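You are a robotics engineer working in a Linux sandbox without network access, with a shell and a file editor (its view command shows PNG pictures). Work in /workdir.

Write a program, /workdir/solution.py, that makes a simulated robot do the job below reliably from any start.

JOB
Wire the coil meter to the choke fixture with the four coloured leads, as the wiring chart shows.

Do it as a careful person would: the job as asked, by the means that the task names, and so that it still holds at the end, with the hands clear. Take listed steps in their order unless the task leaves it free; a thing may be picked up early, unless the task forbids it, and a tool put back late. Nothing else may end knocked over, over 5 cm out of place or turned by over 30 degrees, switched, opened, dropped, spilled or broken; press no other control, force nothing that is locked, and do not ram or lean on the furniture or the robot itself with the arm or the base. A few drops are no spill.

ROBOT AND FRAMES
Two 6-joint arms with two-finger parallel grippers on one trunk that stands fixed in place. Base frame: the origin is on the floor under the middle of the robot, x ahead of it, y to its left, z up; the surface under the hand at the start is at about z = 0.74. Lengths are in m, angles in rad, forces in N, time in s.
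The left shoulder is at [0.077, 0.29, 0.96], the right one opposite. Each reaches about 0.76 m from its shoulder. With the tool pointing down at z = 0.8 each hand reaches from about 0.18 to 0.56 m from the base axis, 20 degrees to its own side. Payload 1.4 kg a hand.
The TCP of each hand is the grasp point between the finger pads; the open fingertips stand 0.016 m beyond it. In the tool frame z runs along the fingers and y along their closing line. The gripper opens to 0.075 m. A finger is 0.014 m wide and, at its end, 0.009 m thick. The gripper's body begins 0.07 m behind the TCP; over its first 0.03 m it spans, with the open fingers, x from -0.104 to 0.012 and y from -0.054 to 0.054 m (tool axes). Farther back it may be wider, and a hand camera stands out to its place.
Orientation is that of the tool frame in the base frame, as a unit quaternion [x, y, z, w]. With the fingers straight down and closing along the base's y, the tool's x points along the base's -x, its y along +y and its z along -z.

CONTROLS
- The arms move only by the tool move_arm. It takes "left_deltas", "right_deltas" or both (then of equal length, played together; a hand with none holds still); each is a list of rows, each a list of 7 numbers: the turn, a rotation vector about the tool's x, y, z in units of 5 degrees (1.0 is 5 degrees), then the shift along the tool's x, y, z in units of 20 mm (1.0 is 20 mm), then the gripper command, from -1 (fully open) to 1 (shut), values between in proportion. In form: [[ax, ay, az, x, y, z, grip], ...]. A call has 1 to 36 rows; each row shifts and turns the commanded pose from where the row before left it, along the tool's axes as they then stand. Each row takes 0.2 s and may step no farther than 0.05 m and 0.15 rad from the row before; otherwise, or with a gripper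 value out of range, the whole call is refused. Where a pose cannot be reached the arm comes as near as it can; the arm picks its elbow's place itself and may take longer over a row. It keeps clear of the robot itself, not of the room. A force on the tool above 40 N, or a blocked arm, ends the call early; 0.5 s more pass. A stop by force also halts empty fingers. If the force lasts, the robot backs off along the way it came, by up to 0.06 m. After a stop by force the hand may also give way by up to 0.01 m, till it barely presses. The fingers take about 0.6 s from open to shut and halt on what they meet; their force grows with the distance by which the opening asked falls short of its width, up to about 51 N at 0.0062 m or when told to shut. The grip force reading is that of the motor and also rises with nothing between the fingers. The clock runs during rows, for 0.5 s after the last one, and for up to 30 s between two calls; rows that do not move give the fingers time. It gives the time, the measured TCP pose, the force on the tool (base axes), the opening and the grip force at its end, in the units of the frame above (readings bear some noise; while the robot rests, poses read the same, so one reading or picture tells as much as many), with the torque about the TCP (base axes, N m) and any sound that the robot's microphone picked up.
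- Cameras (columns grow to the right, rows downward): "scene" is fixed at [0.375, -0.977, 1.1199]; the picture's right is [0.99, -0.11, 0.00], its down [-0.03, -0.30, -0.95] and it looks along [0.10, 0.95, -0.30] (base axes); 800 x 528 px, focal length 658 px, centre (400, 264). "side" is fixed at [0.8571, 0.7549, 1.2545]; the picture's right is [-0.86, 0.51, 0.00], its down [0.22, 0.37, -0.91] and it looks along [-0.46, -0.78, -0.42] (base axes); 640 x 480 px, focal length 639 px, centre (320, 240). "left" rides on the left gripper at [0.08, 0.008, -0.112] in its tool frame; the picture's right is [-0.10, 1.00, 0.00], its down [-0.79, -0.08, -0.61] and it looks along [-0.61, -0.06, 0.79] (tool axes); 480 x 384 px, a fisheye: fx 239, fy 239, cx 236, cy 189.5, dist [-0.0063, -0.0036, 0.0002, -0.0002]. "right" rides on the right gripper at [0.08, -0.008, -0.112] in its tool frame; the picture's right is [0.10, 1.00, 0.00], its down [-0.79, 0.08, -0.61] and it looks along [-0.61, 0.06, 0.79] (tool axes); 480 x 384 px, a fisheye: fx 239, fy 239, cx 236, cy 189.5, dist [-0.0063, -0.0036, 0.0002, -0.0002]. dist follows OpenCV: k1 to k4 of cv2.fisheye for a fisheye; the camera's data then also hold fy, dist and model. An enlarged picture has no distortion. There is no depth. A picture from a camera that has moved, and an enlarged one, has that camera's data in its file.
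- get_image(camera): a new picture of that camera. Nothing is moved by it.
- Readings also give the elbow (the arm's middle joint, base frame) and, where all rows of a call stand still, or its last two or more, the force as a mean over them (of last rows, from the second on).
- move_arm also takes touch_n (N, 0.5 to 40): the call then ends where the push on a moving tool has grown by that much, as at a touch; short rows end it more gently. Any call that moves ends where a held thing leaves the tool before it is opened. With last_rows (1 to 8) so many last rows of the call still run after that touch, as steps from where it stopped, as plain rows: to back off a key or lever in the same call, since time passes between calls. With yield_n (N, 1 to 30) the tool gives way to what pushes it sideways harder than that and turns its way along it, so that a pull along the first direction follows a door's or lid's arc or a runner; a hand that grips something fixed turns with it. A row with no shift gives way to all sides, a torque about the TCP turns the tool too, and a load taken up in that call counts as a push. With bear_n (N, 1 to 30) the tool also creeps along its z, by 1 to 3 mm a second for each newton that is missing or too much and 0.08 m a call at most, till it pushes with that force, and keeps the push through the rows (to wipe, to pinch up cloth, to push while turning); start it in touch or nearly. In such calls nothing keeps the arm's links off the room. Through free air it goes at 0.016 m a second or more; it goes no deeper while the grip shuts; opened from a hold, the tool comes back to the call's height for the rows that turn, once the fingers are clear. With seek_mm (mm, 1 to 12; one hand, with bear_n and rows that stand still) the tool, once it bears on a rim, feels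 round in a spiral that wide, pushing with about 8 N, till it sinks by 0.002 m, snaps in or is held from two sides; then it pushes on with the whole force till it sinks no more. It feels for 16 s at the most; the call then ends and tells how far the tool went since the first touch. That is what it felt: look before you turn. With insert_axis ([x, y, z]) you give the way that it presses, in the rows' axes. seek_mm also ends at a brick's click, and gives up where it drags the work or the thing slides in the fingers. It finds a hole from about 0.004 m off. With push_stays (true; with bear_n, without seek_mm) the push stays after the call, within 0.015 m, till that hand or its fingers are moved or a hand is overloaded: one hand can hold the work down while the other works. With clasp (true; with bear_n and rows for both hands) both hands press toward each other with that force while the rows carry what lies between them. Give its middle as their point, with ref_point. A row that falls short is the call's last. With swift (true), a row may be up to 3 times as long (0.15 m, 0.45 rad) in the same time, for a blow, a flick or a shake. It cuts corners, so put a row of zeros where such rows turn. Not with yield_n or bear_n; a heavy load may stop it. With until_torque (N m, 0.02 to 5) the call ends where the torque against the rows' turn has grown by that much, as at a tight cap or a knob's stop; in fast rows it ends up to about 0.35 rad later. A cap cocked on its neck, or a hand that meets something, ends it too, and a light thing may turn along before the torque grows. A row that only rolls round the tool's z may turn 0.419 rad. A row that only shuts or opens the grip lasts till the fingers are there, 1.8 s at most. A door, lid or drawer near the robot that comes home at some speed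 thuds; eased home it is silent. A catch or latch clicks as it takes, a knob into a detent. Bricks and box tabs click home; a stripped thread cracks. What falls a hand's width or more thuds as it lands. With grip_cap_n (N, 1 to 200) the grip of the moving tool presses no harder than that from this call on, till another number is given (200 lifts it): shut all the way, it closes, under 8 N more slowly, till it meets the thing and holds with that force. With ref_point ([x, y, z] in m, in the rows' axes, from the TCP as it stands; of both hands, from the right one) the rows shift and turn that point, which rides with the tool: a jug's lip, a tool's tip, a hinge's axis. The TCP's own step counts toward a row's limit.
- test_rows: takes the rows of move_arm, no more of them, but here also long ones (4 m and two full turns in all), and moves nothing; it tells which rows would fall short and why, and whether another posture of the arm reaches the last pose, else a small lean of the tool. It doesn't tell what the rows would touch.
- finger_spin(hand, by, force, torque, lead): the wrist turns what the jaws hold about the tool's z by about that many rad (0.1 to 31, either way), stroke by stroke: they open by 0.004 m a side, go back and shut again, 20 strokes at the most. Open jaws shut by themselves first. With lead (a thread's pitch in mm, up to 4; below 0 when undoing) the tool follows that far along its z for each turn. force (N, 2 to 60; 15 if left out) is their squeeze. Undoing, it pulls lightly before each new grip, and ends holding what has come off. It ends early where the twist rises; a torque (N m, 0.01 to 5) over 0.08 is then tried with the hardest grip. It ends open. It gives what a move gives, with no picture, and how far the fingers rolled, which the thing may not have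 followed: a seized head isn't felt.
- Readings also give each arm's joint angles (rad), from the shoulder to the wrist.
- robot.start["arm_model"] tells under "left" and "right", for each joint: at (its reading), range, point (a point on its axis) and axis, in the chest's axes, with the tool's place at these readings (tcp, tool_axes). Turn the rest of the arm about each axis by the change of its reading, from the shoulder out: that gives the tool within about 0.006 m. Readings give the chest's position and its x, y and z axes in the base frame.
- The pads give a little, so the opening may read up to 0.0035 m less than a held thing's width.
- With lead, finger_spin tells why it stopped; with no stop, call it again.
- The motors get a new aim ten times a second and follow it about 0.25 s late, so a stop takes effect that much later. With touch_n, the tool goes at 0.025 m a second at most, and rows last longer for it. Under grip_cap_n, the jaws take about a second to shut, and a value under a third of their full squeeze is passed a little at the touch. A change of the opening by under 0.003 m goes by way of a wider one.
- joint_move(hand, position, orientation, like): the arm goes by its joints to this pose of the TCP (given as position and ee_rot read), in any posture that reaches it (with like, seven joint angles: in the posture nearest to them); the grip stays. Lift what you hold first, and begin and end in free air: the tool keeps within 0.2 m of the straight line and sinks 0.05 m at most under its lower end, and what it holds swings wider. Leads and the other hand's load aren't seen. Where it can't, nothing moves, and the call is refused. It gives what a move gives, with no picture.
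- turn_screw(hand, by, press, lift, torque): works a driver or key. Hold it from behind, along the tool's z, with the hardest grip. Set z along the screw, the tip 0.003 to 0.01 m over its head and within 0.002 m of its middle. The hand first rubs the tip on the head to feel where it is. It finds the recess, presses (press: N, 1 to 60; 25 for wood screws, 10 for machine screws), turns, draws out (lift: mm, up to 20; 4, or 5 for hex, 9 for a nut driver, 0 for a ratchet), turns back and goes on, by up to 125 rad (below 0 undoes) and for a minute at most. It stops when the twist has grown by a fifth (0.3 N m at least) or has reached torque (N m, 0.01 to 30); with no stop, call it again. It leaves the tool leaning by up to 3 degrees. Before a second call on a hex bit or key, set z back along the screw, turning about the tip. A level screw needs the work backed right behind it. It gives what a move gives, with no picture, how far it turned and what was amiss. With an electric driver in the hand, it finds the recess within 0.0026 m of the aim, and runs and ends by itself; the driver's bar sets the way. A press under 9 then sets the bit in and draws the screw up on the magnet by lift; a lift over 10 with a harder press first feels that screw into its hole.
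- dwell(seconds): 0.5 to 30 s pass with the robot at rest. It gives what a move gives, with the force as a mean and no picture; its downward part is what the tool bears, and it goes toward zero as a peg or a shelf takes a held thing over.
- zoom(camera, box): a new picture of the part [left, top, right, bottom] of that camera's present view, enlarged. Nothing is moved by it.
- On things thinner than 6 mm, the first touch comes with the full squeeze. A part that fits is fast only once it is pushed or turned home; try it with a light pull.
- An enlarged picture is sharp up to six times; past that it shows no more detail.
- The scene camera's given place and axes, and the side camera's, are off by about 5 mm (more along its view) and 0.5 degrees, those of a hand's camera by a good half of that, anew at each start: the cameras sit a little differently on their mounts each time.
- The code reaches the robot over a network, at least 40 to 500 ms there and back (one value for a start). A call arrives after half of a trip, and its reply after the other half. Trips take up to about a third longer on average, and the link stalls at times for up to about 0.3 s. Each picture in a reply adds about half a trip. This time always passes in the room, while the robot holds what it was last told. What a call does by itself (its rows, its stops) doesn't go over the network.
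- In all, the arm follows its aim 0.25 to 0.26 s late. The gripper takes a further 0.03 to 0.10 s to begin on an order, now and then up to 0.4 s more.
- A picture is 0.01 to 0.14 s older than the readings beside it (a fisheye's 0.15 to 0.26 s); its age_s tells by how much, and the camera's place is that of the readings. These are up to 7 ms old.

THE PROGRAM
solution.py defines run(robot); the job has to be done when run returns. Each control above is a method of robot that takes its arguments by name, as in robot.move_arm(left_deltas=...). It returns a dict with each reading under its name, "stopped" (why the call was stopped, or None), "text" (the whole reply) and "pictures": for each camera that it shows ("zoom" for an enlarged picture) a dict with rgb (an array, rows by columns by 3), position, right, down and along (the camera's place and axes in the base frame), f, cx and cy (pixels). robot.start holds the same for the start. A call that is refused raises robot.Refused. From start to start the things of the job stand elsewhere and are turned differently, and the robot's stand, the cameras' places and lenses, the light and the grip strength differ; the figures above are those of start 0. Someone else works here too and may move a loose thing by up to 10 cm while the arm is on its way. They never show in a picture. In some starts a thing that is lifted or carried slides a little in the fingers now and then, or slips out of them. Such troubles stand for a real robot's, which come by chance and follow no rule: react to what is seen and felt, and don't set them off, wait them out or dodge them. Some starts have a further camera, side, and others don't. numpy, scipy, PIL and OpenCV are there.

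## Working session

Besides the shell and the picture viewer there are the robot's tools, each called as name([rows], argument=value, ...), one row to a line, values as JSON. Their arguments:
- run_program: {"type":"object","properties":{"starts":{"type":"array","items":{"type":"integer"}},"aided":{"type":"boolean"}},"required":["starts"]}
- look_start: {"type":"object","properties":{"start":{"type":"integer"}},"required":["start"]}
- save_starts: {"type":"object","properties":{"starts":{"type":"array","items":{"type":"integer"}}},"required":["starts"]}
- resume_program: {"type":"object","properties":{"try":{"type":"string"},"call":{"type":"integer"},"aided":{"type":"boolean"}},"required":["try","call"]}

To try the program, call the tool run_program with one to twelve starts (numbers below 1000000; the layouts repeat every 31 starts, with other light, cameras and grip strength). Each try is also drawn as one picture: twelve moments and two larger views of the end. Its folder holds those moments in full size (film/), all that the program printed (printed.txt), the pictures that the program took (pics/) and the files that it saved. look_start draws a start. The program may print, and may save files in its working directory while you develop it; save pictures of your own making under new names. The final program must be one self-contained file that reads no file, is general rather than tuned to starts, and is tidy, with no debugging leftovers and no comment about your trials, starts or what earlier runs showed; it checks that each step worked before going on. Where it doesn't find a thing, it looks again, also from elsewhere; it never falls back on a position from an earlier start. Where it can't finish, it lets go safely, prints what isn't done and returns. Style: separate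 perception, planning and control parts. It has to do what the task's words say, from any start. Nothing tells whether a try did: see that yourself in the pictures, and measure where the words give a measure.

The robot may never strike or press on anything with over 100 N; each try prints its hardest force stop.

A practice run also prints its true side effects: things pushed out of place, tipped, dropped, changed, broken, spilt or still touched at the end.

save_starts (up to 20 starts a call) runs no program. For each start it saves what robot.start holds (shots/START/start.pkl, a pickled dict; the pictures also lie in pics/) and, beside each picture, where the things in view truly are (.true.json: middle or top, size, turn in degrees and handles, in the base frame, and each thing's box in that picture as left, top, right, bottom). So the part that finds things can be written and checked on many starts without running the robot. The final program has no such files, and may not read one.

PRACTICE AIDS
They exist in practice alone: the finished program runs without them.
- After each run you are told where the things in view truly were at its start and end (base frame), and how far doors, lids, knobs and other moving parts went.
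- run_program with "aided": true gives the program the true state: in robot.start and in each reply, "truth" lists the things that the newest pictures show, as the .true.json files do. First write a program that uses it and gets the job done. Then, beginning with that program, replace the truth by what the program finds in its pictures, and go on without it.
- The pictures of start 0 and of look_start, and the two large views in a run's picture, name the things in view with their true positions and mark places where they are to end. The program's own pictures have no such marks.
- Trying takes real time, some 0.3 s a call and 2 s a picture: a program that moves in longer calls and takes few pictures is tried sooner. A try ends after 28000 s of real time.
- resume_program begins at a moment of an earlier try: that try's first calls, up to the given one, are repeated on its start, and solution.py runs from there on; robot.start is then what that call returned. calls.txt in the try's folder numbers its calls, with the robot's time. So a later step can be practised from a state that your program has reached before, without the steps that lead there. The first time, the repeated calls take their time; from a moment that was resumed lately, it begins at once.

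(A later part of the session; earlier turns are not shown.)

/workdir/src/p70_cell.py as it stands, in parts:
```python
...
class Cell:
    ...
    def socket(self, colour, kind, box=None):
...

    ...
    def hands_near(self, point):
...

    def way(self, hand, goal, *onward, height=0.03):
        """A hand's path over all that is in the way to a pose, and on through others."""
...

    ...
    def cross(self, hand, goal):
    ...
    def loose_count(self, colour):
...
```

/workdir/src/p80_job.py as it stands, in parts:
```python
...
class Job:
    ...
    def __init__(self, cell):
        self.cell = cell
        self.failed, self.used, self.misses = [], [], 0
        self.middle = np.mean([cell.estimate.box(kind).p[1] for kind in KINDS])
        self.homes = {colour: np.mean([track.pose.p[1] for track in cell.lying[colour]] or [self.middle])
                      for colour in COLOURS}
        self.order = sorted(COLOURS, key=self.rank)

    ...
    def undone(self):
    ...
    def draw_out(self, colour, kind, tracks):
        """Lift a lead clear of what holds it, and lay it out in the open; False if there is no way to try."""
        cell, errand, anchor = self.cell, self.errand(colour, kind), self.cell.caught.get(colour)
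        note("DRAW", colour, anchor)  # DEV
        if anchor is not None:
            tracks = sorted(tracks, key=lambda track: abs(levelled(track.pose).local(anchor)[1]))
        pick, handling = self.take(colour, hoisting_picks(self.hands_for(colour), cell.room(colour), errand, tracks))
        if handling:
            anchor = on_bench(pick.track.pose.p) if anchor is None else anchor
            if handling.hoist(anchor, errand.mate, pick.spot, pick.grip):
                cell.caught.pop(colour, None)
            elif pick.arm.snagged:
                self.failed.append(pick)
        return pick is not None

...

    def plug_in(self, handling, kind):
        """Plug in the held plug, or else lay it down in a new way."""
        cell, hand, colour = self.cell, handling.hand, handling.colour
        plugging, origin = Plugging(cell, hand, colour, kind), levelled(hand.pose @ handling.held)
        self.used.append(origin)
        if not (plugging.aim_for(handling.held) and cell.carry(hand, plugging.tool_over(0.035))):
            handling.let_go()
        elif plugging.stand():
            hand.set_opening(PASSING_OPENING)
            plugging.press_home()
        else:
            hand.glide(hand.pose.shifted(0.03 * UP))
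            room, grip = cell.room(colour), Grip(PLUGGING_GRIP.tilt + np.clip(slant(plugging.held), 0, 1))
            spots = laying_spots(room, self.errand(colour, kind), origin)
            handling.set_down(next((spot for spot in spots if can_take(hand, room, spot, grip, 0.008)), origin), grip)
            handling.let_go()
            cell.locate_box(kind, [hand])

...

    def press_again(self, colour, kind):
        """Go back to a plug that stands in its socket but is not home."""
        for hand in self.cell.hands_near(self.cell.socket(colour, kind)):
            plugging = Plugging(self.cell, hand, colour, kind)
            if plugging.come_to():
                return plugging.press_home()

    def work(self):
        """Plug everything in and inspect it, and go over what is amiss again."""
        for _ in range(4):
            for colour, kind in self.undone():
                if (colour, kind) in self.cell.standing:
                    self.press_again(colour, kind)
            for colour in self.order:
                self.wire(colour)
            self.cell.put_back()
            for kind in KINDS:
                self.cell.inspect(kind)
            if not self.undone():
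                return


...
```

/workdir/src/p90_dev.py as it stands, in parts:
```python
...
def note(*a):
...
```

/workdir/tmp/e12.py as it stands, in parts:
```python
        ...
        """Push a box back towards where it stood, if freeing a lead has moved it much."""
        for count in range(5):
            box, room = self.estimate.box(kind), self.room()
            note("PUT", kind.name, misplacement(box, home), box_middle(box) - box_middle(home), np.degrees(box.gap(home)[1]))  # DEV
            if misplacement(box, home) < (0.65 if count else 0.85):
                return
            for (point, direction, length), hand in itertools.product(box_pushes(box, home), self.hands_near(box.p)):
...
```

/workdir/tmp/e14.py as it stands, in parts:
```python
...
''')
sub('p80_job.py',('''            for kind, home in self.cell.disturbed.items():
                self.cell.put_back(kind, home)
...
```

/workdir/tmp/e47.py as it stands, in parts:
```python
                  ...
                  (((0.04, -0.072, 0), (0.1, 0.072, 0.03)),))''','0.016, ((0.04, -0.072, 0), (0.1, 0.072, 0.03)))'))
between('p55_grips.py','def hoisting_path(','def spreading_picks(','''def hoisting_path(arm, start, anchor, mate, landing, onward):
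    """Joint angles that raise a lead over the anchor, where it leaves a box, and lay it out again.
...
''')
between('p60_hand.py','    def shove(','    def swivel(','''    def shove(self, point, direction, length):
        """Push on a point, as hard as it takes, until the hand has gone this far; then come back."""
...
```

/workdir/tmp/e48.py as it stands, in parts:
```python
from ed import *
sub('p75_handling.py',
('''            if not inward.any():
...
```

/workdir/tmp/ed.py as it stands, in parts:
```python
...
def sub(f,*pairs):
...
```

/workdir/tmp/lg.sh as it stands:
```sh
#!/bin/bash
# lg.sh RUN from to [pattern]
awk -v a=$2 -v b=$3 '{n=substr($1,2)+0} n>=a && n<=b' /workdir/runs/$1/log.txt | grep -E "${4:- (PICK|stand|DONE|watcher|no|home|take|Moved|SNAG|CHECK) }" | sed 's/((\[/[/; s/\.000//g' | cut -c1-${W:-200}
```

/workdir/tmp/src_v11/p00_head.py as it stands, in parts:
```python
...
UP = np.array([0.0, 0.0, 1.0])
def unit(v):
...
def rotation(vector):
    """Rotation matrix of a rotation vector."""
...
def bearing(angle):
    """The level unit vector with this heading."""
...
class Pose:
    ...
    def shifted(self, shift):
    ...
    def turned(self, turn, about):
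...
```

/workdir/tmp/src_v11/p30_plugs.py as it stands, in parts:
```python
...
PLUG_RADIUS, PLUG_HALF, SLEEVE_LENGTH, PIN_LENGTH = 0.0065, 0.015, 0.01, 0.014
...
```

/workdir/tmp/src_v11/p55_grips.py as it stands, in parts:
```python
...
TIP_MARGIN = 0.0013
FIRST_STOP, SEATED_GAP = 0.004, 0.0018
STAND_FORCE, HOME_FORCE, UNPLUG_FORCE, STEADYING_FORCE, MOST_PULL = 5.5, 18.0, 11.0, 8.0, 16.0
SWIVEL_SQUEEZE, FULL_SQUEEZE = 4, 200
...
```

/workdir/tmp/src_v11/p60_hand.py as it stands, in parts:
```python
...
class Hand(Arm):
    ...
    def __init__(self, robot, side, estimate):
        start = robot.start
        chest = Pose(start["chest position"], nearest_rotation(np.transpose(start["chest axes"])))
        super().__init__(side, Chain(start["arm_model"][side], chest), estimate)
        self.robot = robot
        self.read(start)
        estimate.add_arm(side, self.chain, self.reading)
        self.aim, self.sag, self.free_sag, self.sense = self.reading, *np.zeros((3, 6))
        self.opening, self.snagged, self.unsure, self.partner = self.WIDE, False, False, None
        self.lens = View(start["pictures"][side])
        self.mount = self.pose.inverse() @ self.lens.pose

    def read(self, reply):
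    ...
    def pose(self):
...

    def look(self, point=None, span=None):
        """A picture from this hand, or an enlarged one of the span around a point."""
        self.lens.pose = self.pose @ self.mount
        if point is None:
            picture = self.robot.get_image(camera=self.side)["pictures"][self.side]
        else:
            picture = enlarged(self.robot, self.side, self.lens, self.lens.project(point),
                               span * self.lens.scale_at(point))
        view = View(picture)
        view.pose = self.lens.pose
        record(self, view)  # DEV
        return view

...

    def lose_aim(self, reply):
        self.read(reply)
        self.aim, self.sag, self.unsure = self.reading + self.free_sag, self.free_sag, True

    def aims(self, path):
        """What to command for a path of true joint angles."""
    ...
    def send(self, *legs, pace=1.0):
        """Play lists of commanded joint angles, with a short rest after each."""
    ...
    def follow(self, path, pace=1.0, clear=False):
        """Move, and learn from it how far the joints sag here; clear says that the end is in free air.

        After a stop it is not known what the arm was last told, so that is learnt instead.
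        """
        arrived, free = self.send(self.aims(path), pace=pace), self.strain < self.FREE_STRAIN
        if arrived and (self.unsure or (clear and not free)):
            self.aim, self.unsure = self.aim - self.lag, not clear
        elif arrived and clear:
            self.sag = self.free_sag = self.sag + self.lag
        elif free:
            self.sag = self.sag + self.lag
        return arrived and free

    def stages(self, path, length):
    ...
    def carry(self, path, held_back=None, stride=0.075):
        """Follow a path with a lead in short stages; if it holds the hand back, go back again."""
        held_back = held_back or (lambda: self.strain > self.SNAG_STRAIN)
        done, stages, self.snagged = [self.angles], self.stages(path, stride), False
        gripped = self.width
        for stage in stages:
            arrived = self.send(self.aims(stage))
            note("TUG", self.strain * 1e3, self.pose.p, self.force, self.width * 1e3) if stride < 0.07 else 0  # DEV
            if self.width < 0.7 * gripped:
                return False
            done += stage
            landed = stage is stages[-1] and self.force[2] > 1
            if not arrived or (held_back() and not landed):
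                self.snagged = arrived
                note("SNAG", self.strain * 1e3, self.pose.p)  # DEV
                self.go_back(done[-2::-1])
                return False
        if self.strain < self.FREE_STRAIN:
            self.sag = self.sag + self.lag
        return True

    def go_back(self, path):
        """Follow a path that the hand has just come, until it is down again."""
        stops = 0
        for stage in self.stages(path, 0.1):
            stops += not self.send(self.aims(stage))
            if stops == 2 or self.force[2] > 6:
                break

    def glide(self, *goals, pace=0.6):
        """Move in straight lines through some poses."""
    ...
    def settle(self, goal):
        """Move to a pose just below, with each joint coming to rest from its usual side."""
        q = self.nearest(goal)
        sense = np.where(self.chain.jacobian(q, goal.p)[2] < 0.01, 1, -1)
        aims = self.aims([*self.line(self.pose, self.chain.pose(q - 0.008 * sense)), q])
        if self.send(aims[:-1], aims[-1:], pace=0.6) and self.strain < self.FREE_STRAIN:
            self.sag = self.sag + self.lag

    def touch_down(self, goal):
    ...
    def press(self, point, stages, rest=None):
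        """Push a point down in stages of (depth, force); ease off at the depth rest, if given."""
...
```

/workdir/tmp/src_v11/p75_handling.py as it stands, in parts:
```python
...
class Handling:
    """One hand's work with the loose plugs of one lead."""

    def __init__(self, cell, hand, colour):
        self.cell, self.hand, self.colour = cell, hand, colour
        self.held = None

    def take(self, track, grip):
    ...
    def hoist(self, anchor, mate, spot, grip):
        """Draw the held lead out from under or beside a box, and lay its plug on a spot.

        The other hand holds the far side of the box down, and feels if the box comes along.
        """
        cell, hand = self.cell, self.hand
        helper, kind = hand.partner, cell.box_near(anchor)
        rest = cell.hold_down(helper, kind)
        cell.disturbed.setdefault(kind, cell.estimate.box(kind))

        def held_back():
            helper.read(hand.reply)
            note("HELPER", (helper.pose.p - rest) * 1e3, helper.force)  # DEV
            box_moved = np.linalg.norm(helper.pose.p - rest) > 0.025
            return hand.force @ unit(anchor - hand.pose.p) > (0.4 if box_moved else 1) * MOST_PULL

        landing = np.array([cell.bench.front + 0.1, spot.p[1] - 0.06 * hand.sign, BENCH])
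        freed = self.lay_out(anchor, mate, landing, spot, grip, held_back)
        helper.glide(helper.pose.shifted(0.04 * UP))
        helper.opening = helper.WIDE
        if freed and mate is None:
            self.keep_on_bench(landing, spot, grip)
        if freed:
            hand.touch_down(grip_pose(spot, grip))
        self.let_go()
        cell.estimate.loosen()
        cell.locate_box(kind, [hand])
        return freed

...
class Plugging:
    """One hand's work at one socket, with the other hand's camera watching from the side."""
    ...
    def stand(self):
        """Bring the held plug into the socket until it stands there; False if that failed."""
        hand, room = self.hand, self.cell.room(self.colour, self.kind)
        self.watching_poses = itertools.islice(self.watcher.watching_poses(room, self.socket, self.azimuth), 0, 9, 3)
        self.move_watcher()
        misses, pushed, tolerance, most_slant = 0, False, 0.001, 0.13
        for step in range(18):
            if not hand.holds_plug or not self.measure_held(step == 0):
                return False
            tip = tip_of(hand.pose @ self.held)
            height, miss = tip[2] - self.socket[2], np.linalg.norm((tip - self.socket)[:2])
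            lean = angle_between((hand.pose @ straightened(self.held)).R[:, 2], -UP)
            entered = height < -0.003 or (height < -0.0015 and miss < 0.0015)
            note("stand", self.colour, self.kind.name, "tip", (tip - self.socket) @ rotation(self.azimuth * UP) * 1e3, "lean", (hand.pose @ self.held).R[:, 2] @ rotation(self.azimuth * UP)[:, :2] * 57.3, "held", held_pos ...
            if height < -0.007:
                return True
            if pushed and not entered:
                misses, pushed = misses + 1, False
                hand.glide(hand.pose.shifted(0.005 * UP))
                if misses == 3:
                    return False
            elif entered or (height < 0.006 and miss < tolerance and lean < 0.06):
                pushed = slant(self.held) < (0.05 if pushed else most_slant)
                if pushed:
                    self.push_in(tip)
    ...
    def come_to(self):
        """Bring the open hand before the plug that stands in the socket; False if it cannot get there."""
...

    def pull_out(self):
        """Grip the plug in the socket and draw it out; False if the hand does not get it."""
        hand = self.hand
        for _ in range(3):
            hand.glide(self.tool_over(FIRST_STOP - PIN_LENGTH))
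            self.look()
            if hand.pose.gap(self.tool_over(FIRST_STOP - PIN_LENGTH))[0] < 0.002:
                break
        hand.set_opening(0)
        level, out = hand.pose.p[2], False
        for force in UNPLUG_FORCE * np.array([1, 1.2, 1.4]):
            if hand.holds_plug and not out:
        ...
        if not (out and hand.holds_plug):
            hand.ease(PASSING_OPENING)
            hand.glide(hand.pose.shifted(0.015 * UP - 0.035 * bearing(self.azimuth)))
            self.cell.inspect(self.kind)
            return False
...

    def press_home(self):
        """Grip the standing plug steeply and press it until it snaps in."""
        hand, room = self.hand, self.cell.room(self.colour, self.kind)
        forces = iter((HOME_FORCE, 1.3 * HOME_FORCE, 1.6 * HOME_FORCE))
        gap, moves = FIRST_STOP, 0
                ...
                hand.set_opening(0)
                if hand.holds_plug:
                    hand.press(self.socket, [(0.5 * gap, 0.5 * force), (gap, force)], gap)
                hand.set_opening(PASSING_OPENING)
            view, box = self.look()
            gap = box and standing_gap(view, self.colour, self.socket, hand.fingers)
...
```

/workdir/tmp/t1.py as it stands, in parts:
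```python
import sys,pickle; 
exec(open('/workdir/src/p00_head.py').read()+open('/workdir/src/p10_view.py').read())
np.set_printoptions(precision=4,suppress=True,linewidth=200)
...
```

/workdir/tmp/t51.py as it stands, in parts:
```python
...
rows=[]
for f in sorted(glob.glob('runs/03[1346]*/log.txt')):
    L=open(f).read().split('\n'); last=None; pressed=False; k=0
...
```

```bash
cd /workdir; cp -r src tmp/src_v11b; cd tmp; cat > e60.py <<'E'
from ed import *
S='/workdir/src/'
sub(S+'p60_hand.py',
('self.aim, self.sag, self.free_sag, self.sense = self.reading, *np.zeros((3, 6))','self.aim, self.sag, self.sense = self.reading, *np.zeros((2, 6))'),
('''    def lose_aim(self, reply):
        self.read(reply)
        self.aim, self.sag, self.unsure = self.reading + self.free_sag, self.free_sag, True
''','''    def lose_aim(self, reply):
        """It is not known what the arm was last told; take it that it is where it was sent."""
        self.read(reply)
        self.aim, self.sag, self.unsure = self.reading + self.PLAY * self.sense, np.zeros(6), True
'''),
('''        """Move, and learn from it how far the joints sag here; clear says that the end is in free air.

        After a stop it is not known what the arm was last told, so that is learnt instead.
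        """
        arrived, free = self.send(self.aims(path), pace=pace), self.strain < self.FREE_STRAIN
        if arrived and (self.unsure or (clear and not free)):
            self.aim, self.unsure = self.aim - self.lag, not clear
        elif arrived and clear:
            self.sag = self.free_sag = self.sag + self.lag
        elif free:
            self.sag = self.sag + self.lag
        return arrived and free
''','''        """Move, and learn from it how far the joints sag here.

        clear says that the end is in free air, where what contacts have added to the sag is forgotten.
        """
        arrived, free = self.send(self.aims(path), pace=pace), self.strain < self.FREE_STRAIN
        if arrived and clear:
            self.sag = np.zeros(6)
        if arrived and (self.unsure or (clear and self.strain > self.FREE_STRAIN)):
            self.lose_aim(self.reply)
            self.unsure = not clear
        self.learn_sag()
        return arrived and free

    def learn_sag(self):
        if self.strain < self.FREE_STRAIN:
            self.sag = self.sag + self.lag
'''),
('''        held_back = held_back or (lambda: self.strain > self.SNAG_STRAIN)
''','''        held_back = held_back or self.held_back
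'''),
('''        if self.strain < self.FREE_STRAIN:
            self.sag = self.sag + self.lag
        return True
''','''        self.learn_sag()
        return True
'''),
('''            stops += not self.send(self.aims(stage))
''','''            stops += not self.send(self.aims(stage))
            if self.unsure:
                self.lose_aim(self.reply)
'''),
('''        if self.send(aims[:-1], aims[-1:], pace=0.6) and self.strain < self.FREE_STRAIN:
            self.sag = self.sag + self.lag
''','''        if self.send(aims[:-1], aims[-1:], pace=0.6):
            self.learn_sag()
'''),
('''    def look(self, point=None, span=None):
''','''    def held_back(self):
        return self.strain > self.SNAG_STRAIN * (1 if np.linalg.norm(self.force) > 3 else 1.6)

    def look(self, point=None, span=None):
'''),
)
sub(S+'p75_handling.py',
('''        The other hand holds the far side of the box down, and feels if the box comes along.
''','''        The other hand holds the far side of the box down, and feels if the box comes along.
        A pull from beyond the lead's length means that it has hooked into another lead.
'''),
('''            return hand.force @ unit(anchor - hand.pose.p) > (0.4 if box_moved else 1) * MOST_PULL
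''','''            hooked = np.linalg.norm(anchor - hand.pose.p) > LEAD_REACH and hand.strain > 2 * hand.SNAG_STRAIN
            return hooked or hand.force @ unit(anchor - hand.pose.p) > (0.4 if box_moved else 1) * MOST_PULL
'''),
('''        misses, pushed, tolerance, most_slant = 0, False, 0.001, 0.13
''','''        misses, pushed, tolerance, most_slant, enough = 0, False, 0.001, 0.13, 0.007
'''),
('''            if height < -0.007:
                return True
''','''            if height < -enough:
                return True
            if pushed and entered:
                enough = max(enough - 0.001, 0.0045)
'''),
('''    def press_home(self):
        """Grip the standing plug steeply and press it until it snaps in."""
        hand, room = self.hand, self.cell.room(self.colour, self.kind)
''','''    def right(self, gap):
        """Turn the gripped plug upright: one that looks too high leans away, pushed over by its cable."""
        if gap > LEANING_GAP:
            lean = min((gap - FIRST_STOP) * LEAN_PER_GAP, 0.2)
            self.hand.glide(self.hand.pose.turned(rotation(lean * np.cross(bearing(self.azimuth), UP)),
                                                  self.socket - 0.5 * PIN_LENGTH * UP), pace=0.3)

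    def press_home(self):
        """Grip the standing plug steeply and press it until it snaps in."""
        hand, room, free_sag = self.hand, self.cell.room(self.colour, self.kind), self.hand.sag
'''),
('''                if hand.holds_plug:
                    hand.press(self.socket, [(0.5 * gap''','''                if hand.holds_plug:
                    hand.sag = free_sag
                    self.right(gap)
                    hand.press(self.socket, [(0.5 * gap'''),
('''        hand.glide(hand.pose.shifted(0.015 * UP - 0.035 * bearing(self.azimuth)))
        note("DONE"''','''        hand.sag = free_sag
        self.draw_back()
        note("DONE"'''),
('''            hand.glide(hand.pose.shifted(0.015 * UP - 0.035 * bearing(self.azimuth)))
            self.cell.inspect''','''            self.draw_back()
            self.cell.inspect'''),
('''    def pull_out(self):
''','''    def draw_back(self):
        self.hand.glide(self.hand.pose.shifted(0.015 * UP - 0.035 * bearing(self.azimuth)))

    def pull_out(self):
'''),
)
sub(S+'p55_grips.py',
('FIRST_STOP, SEATED_GAP = 0.004, 0.0018\n','FIRST_STOP, SEATED_GAP, LEANING_GAP, LEAN_PER_GAP = 0.004, 0.0018, 0.0064, 35.0\nLEAD_REACH = 0.57\n'))
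sub(S+'p80_job.py',
('''        self.failed, self.used, self.misses = [], [], 0
        self.middle''','''        self.failed, self.used, self.misses, self.snags = [], [], 0, 0
        self.middle'''),
('''        self.failed, self.used, self.misses = [], [], 0
        for count in range(8):
            if (colour, kind) in cell.standing:
                break
''','''        self.failed, self.used, self.misses, self.snags = [], [], 0, 0
        for count in range(8):
            if (colour, kind) in cell.standing or (self.snags == 2 and cell.loose_count(colour) == 1):
                break
'''),
('''            if pick.arm.snagged:
                culprit''','''            if pick.arm.snagged:
                self.snags += 1
                culprit'''),
('''    def plug_in(self, handling, kind):
        """Plug in the held plug, or else lay it down in a new way."""
        cell, hand, colour = self.cell, handling.hand, handling.colour
''','''    def plug_in(self, handling, kind):
        """Plug in the held plug, or else lay it down in a new way."""
        cell, hand, colour = self.cell, handling.hand, handling.colour
'''),
('''    def press_again(self, colour, kind):
        """Go back to a plug that stands in its socket but is not home."""
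        for hand in self.cell.hands_near(self.cell.socket(colour, kind)):
            plugging = Plugging(self.cell, hand, colour, kind)
            if plugging.come_to():
                return plugging.press_home()
''','''    def press_again(self, colour, kind, anew):
        """Go back to a plug that stands in its socket but is not home; press it, or pull it and set it in anew."""
        for hand in self.cell.hands_near(self.cell.socket(colour, kind)):
            plugging = Plugging(self.cell, hand, colour, kind)
            if plugging.come_to():
                if not anew:
                    plugging.press_home()
                elif plugging.pull_out():
                    self.plug_in(Handling(self.cell, hand, colour, plugging.held), kind)
                return
'''),
('''        for _ in range(4):
            for colour, kind in self.undone():
                if (colour, kind) in self.cell.standing:
                    self.press_again(colour, kind)
''','''        for count in range(5):
            for colour, kind in self.undone():
                if (colour, kind) in self.cell.standing:
                    self.press_again(colour, kind, count == 3)
'''),
)
sub(S+'p75_handling.py',
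('''    def __init__(self, cell, hand, colour):
        self.cell, self.hand, self.colour = cell, hand, colour
        self.held = None
''','''    def __init__(self, cell, hand, colour, held=None):
        self.cell, self.hand, self.colour, self.held = cell, hand, colour, held
'''))
E
python e60.py; cd ..; grep -n "def turned" -A6 src/p00_head.py; grep -n "def levelled" -A8 src/*.py; grep -n "def rotation" -A6 src/p00_head.py; grep -n "PIN_LENGTH.*=" src/p30_plugs.py; cat src/p00_head.py | head -30
```

```text
86:    def turned(self, turn, about):
87-        return Pose(about + turn @ (self.p - about), turn @ self.R)
88-
89-    def towards(self, other, share):
90-        turn = rotation(share * rotation_vector(other.R @ self.R.T))
91-        return Pose(self.p + share * (other.p - self.p), turn @ self.R)
92-
src/p30_plugs.py:101:def levelled(plug):
src/p30_plugs.py-102-    return lying_plug(plug.p, heading(plug.R[:, 2]))
src/p30_plugs.py-103-
src/p30_plugs.py-104-
src/p30_plugs.py-105-def upright_plug(socket, azimuth, gap):
src/p30_plugs.py-106-    """The pose of a plug whose body is by gap over a socket, with x against the azimuth."""
src/p30_plugs.py-107-    back = -bearing(azimuth)
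src/p30_plugs.py-108-    return Pose(socket + (gap + PLUG_HALF) * UP, np.column_stack([back, np.cross(-UP, back), -UP]))
src/p30_plugs.py-109-
27:def rotation(vector):
28-    """Rotation matrix of a rotation vector."""
29-    return cv2.Rodrigues(np.asarray(vector, float))[0]
30-
31-
32:def rotation_vector(matrix):
33-    return Rotation.from_matrix(matrix).as_rotvec()
34-
35-
36-def nearest_rotation(matrix):
37-    u, _, vt = np.linalg.svd(np.asarray(matrix, float))
38-    return u @ vt
63:PLUG_RADIUS, PLUG_HALF, SLEEVE_LENGTH, PIN_LENGTH = 0.0065, 0.015, 0.01, 0.014
"""Wire the coil meter to the choke fixture with four leads, as the wiring chart shows."""
import copy
import functools
import itertools
from collections import namedtuple

import cv2
import numpy as np
from scipy.cluster.hierarchy import fclusterdata
from scipy.sparse.csgraph import dijkstra
from scipy.spatial.distance import cdist
from scipy.spatial.transform import Rotation

cv2.setNumThreads(1)

# ======================================================================
# Geometry
# ======================================================================

UP = np.array([0.0, 0.0, 1.0])


def unit(v):
    return v / (np.linalg.norm(v, axis=-1, keepdims=True) + 1e-12)


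def rotation(vector):
    """Rotation matrix of a rotation vector."""
    return cv2.Rodrigues(np.asarray(vector, float))[0]
```

```bash
cd /workdir; sed -i 's/^LIMIT = .*/LIMIT = 128/' src/p90_dev.py; python tmp/build.py; python -c "import ast;ast.parse(open('solution.py').read())"
```

```text
2826 lines
```

run_program(starts=[8,12,13,16,17,19], aided=true)

```text
start 8: the program ran to its end; ended at 212 s after 129 calls; force stops 0; side effects: none; picture: runs/037_start8/film.png
truly, at the start (base frame, m): red lead middle [0.519, -0.373, 0.743]; red plug middle [0.376, -0.316, 0.746], turned -105.0 degrees; red plug middle [0.365, -0.359, 0.746], turned -104.0 degrees; yellow lead middle [0.578, 0.444, 0.743]; yellow plug middle [0.438, 0.379, 0.746], turned -57.0 degrees; yellow plug middle [0.462, 0.342, 0.746], turned -57.0 degrees; blue lead middle [0.517, 0.262, 0.743]; blue plug middle [0.368, 0.301, 0.746], turned -97.0 degrees; blue plug middle [0.363, 0.257, 0.746], turned -97.0 degrees; green lead middle [0.618, -0.442, 0.743]; green plug middle [0.467, -0.474, 0.746], turned -73.0 degrees; green plug middle [0.482, -0.515, 0.746], turned -69.0 degrees; choke fixture middle [0.533, -0.175, 0.771], turned -99.0 degrees; coil meter middle [0.537, 0.065, 0.794], turned -90.0 degrees
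truly, at the end (base frame, m): red lead middle [0.519, -0.373, 0.743]; red plug middle [0.376, -0.317, 0.747], turned -104.0 degrees; red plug middle [0.365, -0.36, 0.747], turned -103.0 degrees; yellow lead middle [0.578, 0.444, 0.743]; yellow plug middle [0.438, 0.379, 0.746], turned -57.0 degrees; yellow plug middle [0.462, 0.342, 0.746], turned -57.0 degrees; blue lead middle [0.517, 0.262, 0.743]; blue plug middle [0.368, 0.301, 0.746], turned -97.0 degrees; blue plug middle [0.363, 0.257, 0.746], turned -97.0 degrees; green lead middle [0.567, -0.121, 0.811]; green plug middle [0.488, -0.24, 0.786], turned -85.0 degrees; green plug middle [0.503, -0.007, 0.8], turned -36.0 degrees
Stopped early: dev limit
Not done: the yellow lead is not home in socket B of the meter.
Not done: the yellow lead is not home in socket 1 of the fixture.
Not done: the blue lead is not home in socket D of the meter.
Not done: the blue lead is not home in socket 4 of the fixture.
Not done: the red lead is not home in socket 2 of the fixture.
Not done: the red lead is not home in socket A of the meter.
cpu 34

start 12: the program ran to its end; ended at 249 s after 130 calls; force stops 0; side effects: none; picture: runs/037_start12/film.png
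truly, at the start (base frame, m): red lead middle [0.479, -0.431, 0.743]; red plug middle [0.361, -0.332, 0.746], turned -122.0 degrees; red plug middle [0.338, -0.369, 0.746], turned -122.0 degrees; yellow lead middle [0.569, 0.41, 0.743]; yellow plug middle [0.43, 0.344, 0.746], turned -57.0 degrees; yellow plug middle [0.454, 0.308, 0.746], turned -57.0 degrees; blue lead middle [0.45, 0.202, 0.743]; blue plug middle [0.299, 0.17, 0.746], turned -70.0 degrees; blue plug middle [0.314, 0.128, 0.746], turned -70.0 degrees; green lead middle [0.486, -0.583, 0.743]; green plug middle [0.374, -0.476, 0.746], turned -125.0 degrees; green plug middle [0.349, -0.512, 0.746], turned -125.0 degrees; coil meter middle [0.487, 0.065, 0.794], turned -90.0 degrees; choke fixture middle [0.484, -0.166, 0.771], turned -103.0 degrees
truly, at the end (base frame, m): red lead middle [0.479, -0.431, 0.743]; red plug middle [0.361, -0.332, 0.746], turned -122.0 degrees; red plug middle [0.338, -0.369, 0.746], turned -122.0 degrees; yellow lead middle [0.511, 0.2, 0.768]; yellow plug middle [0.42, 0.354, 0.747], turned -145.0 degrees; yellow plug middle [0.368, 0.131, 0.756], turned -128.0 degrees; blue lead middle [0.45, 0.202, 0.743]; blue plug middle [0.299, 0.17, 0.746], turned -70.0 degrees; blue plug middle [0.314, 0.128, 0.747], turned -70.0 degrees; green lead middle [0.519, -0.118, 0.81]; green plug middle [0.434, -0.228, 0.786], turned -81.0 degrees; green plug middle [0.454, -0.007, 0.8], turned -37.0 degrees
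Stopped early: dev limit
Not done: the yellow lead is not home in socket B of the meter.
Not done: the yellow lead is not home in socket 1 of the fixture.
Not done: the red lead is not home in socket 2 of the fixture.
Not done: the red lead is not home in socket A of the meter.
Not done: the blue lead is not home in socket D of the meter.
Not done: the blue lead is not home in socket 4 of the fixture.
cpu 31

start 13: the program ran to its end; ended at 216 s after 129 calls; force stops 0; side effects: none; picture: runs/037_start13/film.png
truly, at the start (base frame, m): red lead middle [0.57, -0.467, 0.743]; red plug middle [0.432, -0.397, 0.746], turned -109.0 degrees; red plug middle [0.42, -0.44, 0.746], turned -106.0 degrees; yellow lead middle [0.571, 0.3, 0.743]; yellow plug middle [0.444, 0.391, 0.746], turned -109.0 degrees; yellow plug middle [0.43, 0.35, 0.746], turned -109.0 degrees; blue lead middle [0.45, 0.123, 0.743]; blue plug middle [0.301, 0.081, 0.746], turned -66.0 degrees; blue plug middle [0.319, 0.041, 0.746], turned -66.0 degrees; green lead middle [0.565, -0.531, 0.743]; green plug middle [0.417, -0.494, 0.746], turned -97.0 degrees; green plug middle [0.411, -0.537, 0.746], turned -96.0 degrees; choke fixture middle [0.43, -0.216, 0.771], turned -90.0 degrees; coil meter middle [0.488, 0.015, 0.794], turned -90.0 degrees
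truly, at the end (base frame, m): red lead middle [0.57, -0.467, 0.743]; red plug middle [0.432, -0.397, 0.746], turned -109.0 degrees; red plug middle [0.42, -0.44, 0.746], turned -106.0 degrees; yellow lead middle [0.508, -0.069, 0.851]; yellow plug middle [0.396, -0.145, 0.786], turned -167.0 degrees; yellow plug middle [0.453, 0.051, 0.801], turned -87.0 degrees; blue lead middle [0.45, 0.123, 0.743]; blue plug middle [0.301, 0.081, 0.746], turned -66.0 degrees; blue plug middle [0.319, 0.041, 0.747], turned -66.0 degrees; green lead middle [0.565, -0.531, 0.743]; green plug middle [0.417, -0.494, 0.746], turned -97.0 degrees; green plug middle [0.411, -0.537, 0.746], turned -96.0 degrees; choke fixture middle [0.43, -0.216, 0.771], turned -90.0 degrees
Stopped early: dev limit
Not done: the blue lead is not home in socket D of the meter.
Not done: the blue lead is not home in socket 4 of the fixture.
Not done: the green lead is not home in socket 5 of the fixture.
Not done: the green lead is not home in socket E of the meter.
Not done: the red lead is not home in socket 2 of the fixture.
Not done: the red lead is not home in socket A of the meter.
cpu 33

start 16: the program ran to its end; ended at 211 s after 129 calls; force stops 0; side effects: none; picture: runs/037_start16/film.png
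truly, at the start (base frame, m): red lead middle [0.424, -0.263, 0.743]; red plug middle [0.303, -0.168, 0.746], turned -120.0 degrees; red plug middle [0.281, -0.206, 0.746], turned -120.0 degrees; yellow lead middle [0.498, 0.585, 0.743]; yellow plug middle [0.357, 0.523, 0.746], turned -58.0 degrees; yellow plug middle [0.38, 0.486, 0.746], turned -58.0 degrees; blue lead middle [0.48, 0.303, 0.743]; blue plug middle [0.344, 0.289, 0.746], turned -102.0 degrees; blue plug middle [0.335, 0.246, 0.746], turned -101.0 degrees; green lead middle [0.508, -0.45, 0.743]; green plug middle [0.385, -0.358, 0.746], turned -118.0 degrees; green plug middle [0.364, -0.396, 0.746], turned -118.0 degrees; coil meter middle [0.487, 0.165, 0.794], turned -90.0 degrees; choke fixture middle [0.492, -0.048, 0.771], turned -90.0 degrees
truly, at the end (base frame, m): red lead middle [0.424, -0.263, 0.743]; red plug middle [0.303, -0.168, 0.746], turned -120.0 degrees; red plug middle [0.281, -0.206, 0.746], turned -120.0 degrees; yellow lead middle [0.546, 0.109, 0.846]; yellow plug middle [0.457, 0.024, 0.786], turned 177.0 degrees; yellow plug middle [0.453, 0.201, 0.8], turned -101.0 degrees; blue lead middle [0.48, 0.303, 0.743]; blue plug middle [0.344, 0.289, 0.747], turned -102.0 degrees; blue plug middle [0.335, 0.246, 0.747], turned -101.0 degrees; green lead middle [0.508, -0.45, 0.743]; green plug middle [0.385, -0.358, 0.746], turned -118.0 degrees; green plug middle [0.364, -0.396, 0.746], turned -118.0 degrees
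Stopped early: dev limit
Not done: the green lead is not home in socket 5 of the fixture.
Not done: the green lead is not home in socket E of the meter.
Not done: the red lead is not home in socket 2 of the fixture.
Not done: the red lead is not home in socket A of the meter.
Not done: the blue lead is not home in socket D of the meter.
Not done: the blue lead is not home in socket 4 of the fixture.
cpu 30

start 17: the program ran to its end; ended at 232 s after 129 calls; force stops 0; side effects: none; picture: runs/037_start17/film.png
truly, at the start (base frame, m): red lead middle [0.608, -0.397, 0.743]; red plug middle [0.465, -0.405, 0.746], turned -84.0 degrees; red plug middle [0.469, -0.449, 0.746], turned -84.0 degrees; yellow lead middle [0.627, 0.424, 0.743]; yellow plug middle [0.478, 0.385, 0.746], turned -67.0 degrees; yellow plug middle [0.495, 0.345, 0.746], turned -67.0 degrees; blue lead middle [0.511, 0.149, 0.743]; blue plug middle [0.391, 0.107, 0.746], turned -97.0 degrees; blue plug middle [0.385, 0.063, 0.746], turned -97.0 degrees; green lead middle [0.496, -0.535, 0.743]; green plug middle [0.372, -0.443, 0.746], turned -118.0 degrees; green plug middle [0.351, -0.481, 0.746], turned -118.0 degrees; choke fixture middle [0.514, -0.211, 0.771], turned -89.0 degrees; coil meter middle [0.537, 0.015, 0.794], turned -90.0 degrees
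truly, at the end (base frame, m): red lead middle [0.608, -0.397, 0.743]; red plug middle [0.465, -0.405, 0.746], turned -84.0 degrees; red plug middle [0.469, -0.449, 0.746], turned -84.0 degrees; yellow lead middle [0.578, -0.057, 0.85]; yellow plug middle [0.478, -0.14, 0.786], turned -176.0 degrees; yellow plug middle [0.503, 0.051, 0.8], turned -91.0 degrees; blue lead middle [0.511, 0.149, 0.743]; blue plug middle [0.391, 0.107, 0.746], turned -97.0 degrees; blue plug middle [0.385, 0.063, 0.747], turned -97.0 degrees; green lead middle [0.496, -0.535, 0.743]; green plug middle [0.372, -0.443, 0.746], turned -118.0 degrees; green plug middle [0.351, -0.481, 0.746], turned -118.0 degrees
Stopped early: dev limit
Not done: the green lead is not home in socket 5 of the fixture.
Not done: the green lead is not home in socket E of the meter.
Not done: the red lead is not home in socket 2 of the fixture.
Not done: the red lead is not home in socket A of the meter.
Not done: the blue lead is not home in socket D of the meter.
Not done: the blue lead is not home in socket 4 of the fixture.
cpu 34

start 19: the program ran to its end; ended at 226 s after 129 calls; force stops 0; side effects: none; picture: runs/037_start19/film.png
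truly, at the start (base frame, m): red lead middle [0.54, -0.176, 0.743]; red plug middle [0.393, -0.129, 0.746], turned -100.0 degrees; red plug middle [0.386, -0.172, 0.746], turned -100.0 degrees; yellow lead middle [0.552, 0.519, 0.743]; yellow plug middle [0.398, 0.52, 0.746], turned -82.0 degrees; yellow plug middle [0.404, 0.477, 0.746], turned -82.0 degrees; blue lead middle [0.589, 0.358, 0.743]; blue plug middle [0.468, 0.34, 0.746], turned -116.0 degrees; blue plug middle [0.449, 0.301, 0.746], turned -116.0 degrees; green lead middle [0.659, -0.264, 0.743]; green plug middle [0.524, -0.338, 0.746], turned -53.0 degrees; green plug middle [0.55, -0.373, 0.746], turned -53.0 degrees; coil meter middle [0.587, 0.215, 0.794], turned -90.0 degrees; choke fixture middle [0.539, -0.026, 0.771], turned -103.0 degrees
truly, at the end (base frame, m): red lead middle [0.54, -0.176, 0.743]; red plug middle [0.393, -0.129, 0.747], turned -100.0 degrees; red plug middle [0.386, -0.172, 0.746], turned -100.0 degrees; yellow lead middle [0.552, 0.519, 0.743]; yellow plug middle [0.398, 0.52, 0.746], turned -82.0 degrees; yellow plug middle [0.404, 0.477, 0.746], turned -82.0 degrees; blue lead middle [0.589, 0.358, 0.743]; blue plug middle [0.468, 0.34, 0.746], turned -116.0 degrees; blue plug middle [0.449, 0.301, 0.746], turned -116.0 degrees; green lead middle [0.592, 0.016, 0.821]; green plug middle [0.489, -0.088, 0.786], turned -80.0 degrees; green plug middle [0.553, 0.143, 0.8], turned -18.0 degrees
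Stopped early: dev limit
Not done: the yellow lead is not home in socket B of the meter.
Not done: the yellow lead is not home in socket 1 of the fixture.
Not done: the red lead is not home in socket 2 of the fixture.
Not done: the red lead is not home in socket A of the meter.
Not done: the blue lead is not home in socket D of the meter.
Not done: the blue lead is not home in socket 4 of the fixture.
cpu 33
```

```bash
cd /workdir; sed -i "s#runs/03\[1346\]\*#runs/037*#" tmp/t51.py; python tmp/t51.py; for s in 8 12 13 16 17 19; do grep -hE " (home|DONE) " runs/037_start$s/log.txt | cut -c1-150 | sed 's/(\[0\.[0-9]* [-0-9.]* 0\.74[0-9]\] [-0-9.]* [0-9]*)//'; echo; done | head -90; W=200 tmp/lg.sh 037_start12 60 130 " (PICK|DONE|SNAG|take|stand) "
```

```text
0 0 5 1 1 tilts ok [0] bad []
0 5 6 4 4 tilts ok [2, 2, 3, 3] bad []
0 6 7 3 3 tilts ok [1, 3, 4] bad []
0 7 8 4 4 tilts ok [3, 3, 4, 5] bad []
#65 102s home green fixture 4.0 [12.3 2.0 5.5] (([0.484 -0.239 0.792] -84.0 9) )
#67 106s home green fixture 6.7 [-1.6 0.5 -0.8] (([0.489 -0.241 0.793] -85.0 3) )
#73 119s DONE green fixture -1.021 (([0.487 -0.240 0.786] -85.0 1) )
#113 180s home green meter 4.0 [7.9 1.9 -0.6] (([0.488 -0.240 0.786] -85.0 0) ([0.503 -0.006 0.806] -30.0 1))
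#115 184s home green meter 5.9 [0.9 4.9 -0.8] (([0.488 -0.240 0.786] -85.0 0) ([0.504 -0.007 0.806] -32.0 3))
#117 186s home green meter 5.9 [-0.304 1.273 0.649] (([0.488 -0.240 0.786] -85.0 0) ([0.504 -0.007 0.806] -32.0 3))
#122 197s DONE green meter -0.329 (([0.488 -0.240 0.786] -85.0 0) ([0.504 -0.007 0.800] -36.0 2))

#61 114s home green fixture 4.0 [7.1 0.5 3.9] (([0.433 -0.228 0.791] -81.0 3) )
#63 117s home green fixture 4.4 [-0.7 0.9 -2.7] (([0.434 -0.228 0.791] -82.0 0) )
#68 130s DONE green fixture -1.261 (([0.434 -0.228 0.786] -82.0 0) )
#102 194s home green meter 4.0 [8.4 0.7 0.8] (([0.434 -0.228 0.786] -82.0 0) ([0.453 -0.007 0.805] -35.0 0))
#104 198s home green meter 5.6 [1.3 3.3 -0.6] (([0.434 -0.228 0.786] -82.0 0) ([0.454 -0.007 0.806] -37.0 3))
#106 200s home green meter 5.4 [0.6 -1.2 1.9] (([0.434 -0.228 0.786] -82.0 0) ([0.454 -0.007 0.806] -37.0 3))
#111 213s DONE green meter -0.515 (([0.434 -0.228 0.786] -82.0 0) ([0.454 -0.007 0.800] -37.0 2))

#65 102s home yellow meter 4.0 [10.3 -1.6 5.1] ( ([0.451 0.051 0.807] -89.0 6))
#67 105s home yellow meter 7.1 [1.3 -2.5 -4.8] ( ([0.455 0.051 0.807] -88.0 3))
#69 107s home yellow meter 7.0 [-1.284 -0.649 -0.723] ( ([0.455 0.051 0.807] -88.0 3))
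#75 120s DONE yellow meter -0.935 ( ([0.453 0.051 0.801] -87.0 1))
#112 180s home yellow fixture 4.0 [10.1 -1.1 2.3] (([0.395 -0.145 0.791] -168.0 2) ([0.453 0.051 0.801] -87.0 0))
#114 183s home yellow fixture 5.1 [-0.3 -3.5 -1.0] (([0.396 -0.145 0.792] -167.0 2) ([0.453 0.051 0.801] -87.0 0))
#116 185s home yellow fixture 5.1 [-1.0 -1.9 -0.6] (([0.396 -0.145 0.792] -167.0 2) ([0.453 0.051 0.801] -87.0 0))
#118 187s home yellow fixture 5.1 [1.2 0.4 2.0] (([0.396 -0.145 0.792] -167.0 2) ([0.453 0.051 0.801] -87.0 0))
#123 198s DONE yellow fixture -0.659 (([0.396 -0.145 0.786] -167.0 2) ([0.453 0.051 0.801] -87.0 1))

#66 102s home yellow meter 4.0 [8.9 -0.4 5.0] ( ([0.452 0.201 0.806] -100.0 3))
#68 105s home yellow meter 6.3 [3.3 -1.0 -2.6] ( ([0.454 0.201 0.806] -99.0 3))
#70 107s home yellow meter 6.4 [-1.052 -0.457 0.185] ( ([0.455 0.201 0.806] -99.0 4))
#76 120s DONE yellow meter -0.413 ( ([0.453 0.201 0.800] -100.0 0))
#110 176s home yellow fixture 4.0 [7.5 -1.2 -1.7] (([0.459 0.022 0.793] 176.0 5) ([0.453 0.201 0.800] -100.0 0))
#112 179s home yellow fixture 7.3 [2.5 -4.0 -2.3] (([0.459 0.024 0.793] 177.0 4) ([0.453 0.201 0.800] -100.0 0))
#114 181s home yellow fixture 7.1 [-1.8 0.5 0.8] (([0.459 0.023 0.793] 177.0 4) ([0.453 0.201 0.800] -100.0 0))
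#120 194s DONE yellow fixture -0.895 (([0.457 0.024 0.786] 177.0 0) ([0.453 0.201 0.800] -101.0 0))

#65 112s home yellow meter 4.0 [7.2 0.6 5.1] ( ([0.501 0.051 0.807] -89.0 5))
#67 115s home yellow meter 7.7 [4.8 -3.3 -1.7] ( ([0.505 0.051 0.807] -89.0 5))
#69 117s home yellow meter 7.9 [0.712 0.360 -0.515] ( ([0.505 0.051 0.807] -89.0 5))
#75 132s DONE yellow meter -0.026 ( ([0.503 0.051 0.800] -90.0 0))
#115 201s home yellow fixture 4.0 [5.8 -1.8 0.4] (([0.478 -0.140 0.792] -177.0 0) ([0.503 0.051 0.800] -90.0 0))
#117 203s home yellow fixture 5.4 [0.2 -3.9 -0.7] (([0.479 -0.140 0.792] -176.0 2) ([0.503 0.051 0.800] -90.0 0))
#119 206s home yellow fixture 5.3 [-0.346 0.067 0.772] (([0.479 -0.140 0.792] -176.0 2) ([0.503 0.051 0.800] -90.0 0))
#124 220s DONE yellow fixture -0.666 (([0.478 -0.140 0.786] -176.0 1) ([0.503 0.051 0.800] -91.0 0))

#66 107s home green fixture 4.0 [11.2 0.5 4.1] (([0.485 -0.088 0.793] -79.0 9) )
#68 110s home green fixture 6.5 [0.1 0.5 -3.2] (([0.489 -0.088 0.793] -80.0 1) )
#74 124s DONE green fixture -0.879 (([0.489 -0.088 0.786] -80.0 1) )
#108 183s home green meter 4.0 [0.261 1.252 0.727] (([0.489 -0.088 0.786] -80.0 0) ([0.555 0.144 0.807] -14.0 6))
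#110 185s home green meter 7.1 [-0.9 3.5 -3.1] (([0.489 -0.088 0.786] -80.0 0) ([0.554 0.143 0.807] -17.0 3))
#112 187s home green meter 7.0 [-0.591 -0.402 -0.007] (([0.489 -0.088 0.786] -80.0 0) ([0.554 0.143 0.807] -18.0 3))
#119 206s DONE green meter -0.118 (([0.489 -0.088 0.786] -80.0 0) ([0.553 0.143 0.800] -18.0 1))

#60 110s stand green fixture tip [0.1 -0.5 -8.8] lean [3.0 0.4] held [1.4 -0.9 -2.4] -3.2 [0.433 -0.228 0.791] -81.0 3) ([0.354 -0.512 0.747] -42.0 90))
#68 130s DONE green fixture -1.261 [0.434 -0.228 0.786] -82.0 0) ([0.351 -0.508 0.747] -42.0 90))
#72 139s PICK green right [0.343 -0.514 0.745] -133.0 -32   None [0.434 -0.228 0.786] -82.0 0) ([0.353 -0.509 0.747] -42.0 90))
#74 144s take False 2.7 0.076 38.6 0.725 [0.342 -0.511 0.746] 1.148 [0.434 -0.228 0.786] -82.0 0) ([0.353 -0.509 0.747] -42.0 90))
#76 147s take False 1.204 0.322 17.0 0.476 [0.342 -0.511 0.746] 1.926 [0.434 -0.228 0.786] -82.0 0) ([0.353 -0.509 0.747] -42.0 90))
#78 149s take True 0.833 0.169 0.895 0.534 [0.342 -0.512 0.748] 3.2 [0.434 -0.228 0.786] -82.0 0) ([0.353 -0.509 0.747] -42.0 90))
#92 175s stand green meter tip [0.9 -2.1 31.6] lean [-1.182 -0.154] held [-1.264 -0.785 0.773] 0.478 [0.434 -0.228 0.786] -82.0 0) ([0.455 -0.008 0.847] -35.0 2))
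#95 179s stand green meter tip [-0.7 -1.6 10.2] lean [-0.418 0.065] held [-1.5 -0.9 1.4] 0.731 [0.434 -0.228 0.786] -82.0 0) ([0.453 -0.008 0.825] -35.0 1))
#98 184s stand green meter tip [-0.5 0.0 3.0] lean [0.148 0.023] held [-1.6 -0.9 1.3] 0.463 [0.434 -0.228 0.786] -82.0 0) ([0.452 -0.006 0.818] -35.0 1))
#101 190s stand green meter tip [0.1 -0.8 -9.1] lean [0.544 -0.089] held [-1.8 -0.8 0.9] 0.402 [0.434 -0.228 0.786] -82.0 0) ([0.453 -0.007 0.805] -35.0 0))
#111 213s DONE green meter -0.515 [0.434 -0.228 0.786] -82.0 0) ([0.454 -0.007 0.800] -37.0 2))
#115 220s PICK yellow left [0.453 0.307 0.747] -147.7 -12   None [0.430 0.344 0.746] -57.0 90) ([0.454 0.308 0.746] -57.0 90))
#117 225s take False 2.3 1.391 38.5 0.408 [0.451 0.307 0.747] 2.9 [0.430 0.344 0.746] -57.0 90) ([0.454 0.308 0.746] -57.0 90))
#119 228s take False 0.932 0.530 16.9 0.271 [0.451 0.307 0.747] 3.9 [0.430 0.344 0.746] -57.0 90) ([0.454 0.308 0.746] -57.0 90))
#122 232s take True 1.647 0.805 0.554 0.800 [0.452 0.307 0.744] 4.5 [0.430 0.344 0.746] -57.0 90) ([0.454 0.308 0.746] -57.0 90))
```

```bash
cd /workdir; sed -i 's/^LIMIT = .*/LIMIT = 1300/' src/p90_dev.py; python tmp/build.py; rm -rf tmp/src_v12; cp -r src tmp/src_v12
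```

```text
2826 lines
```

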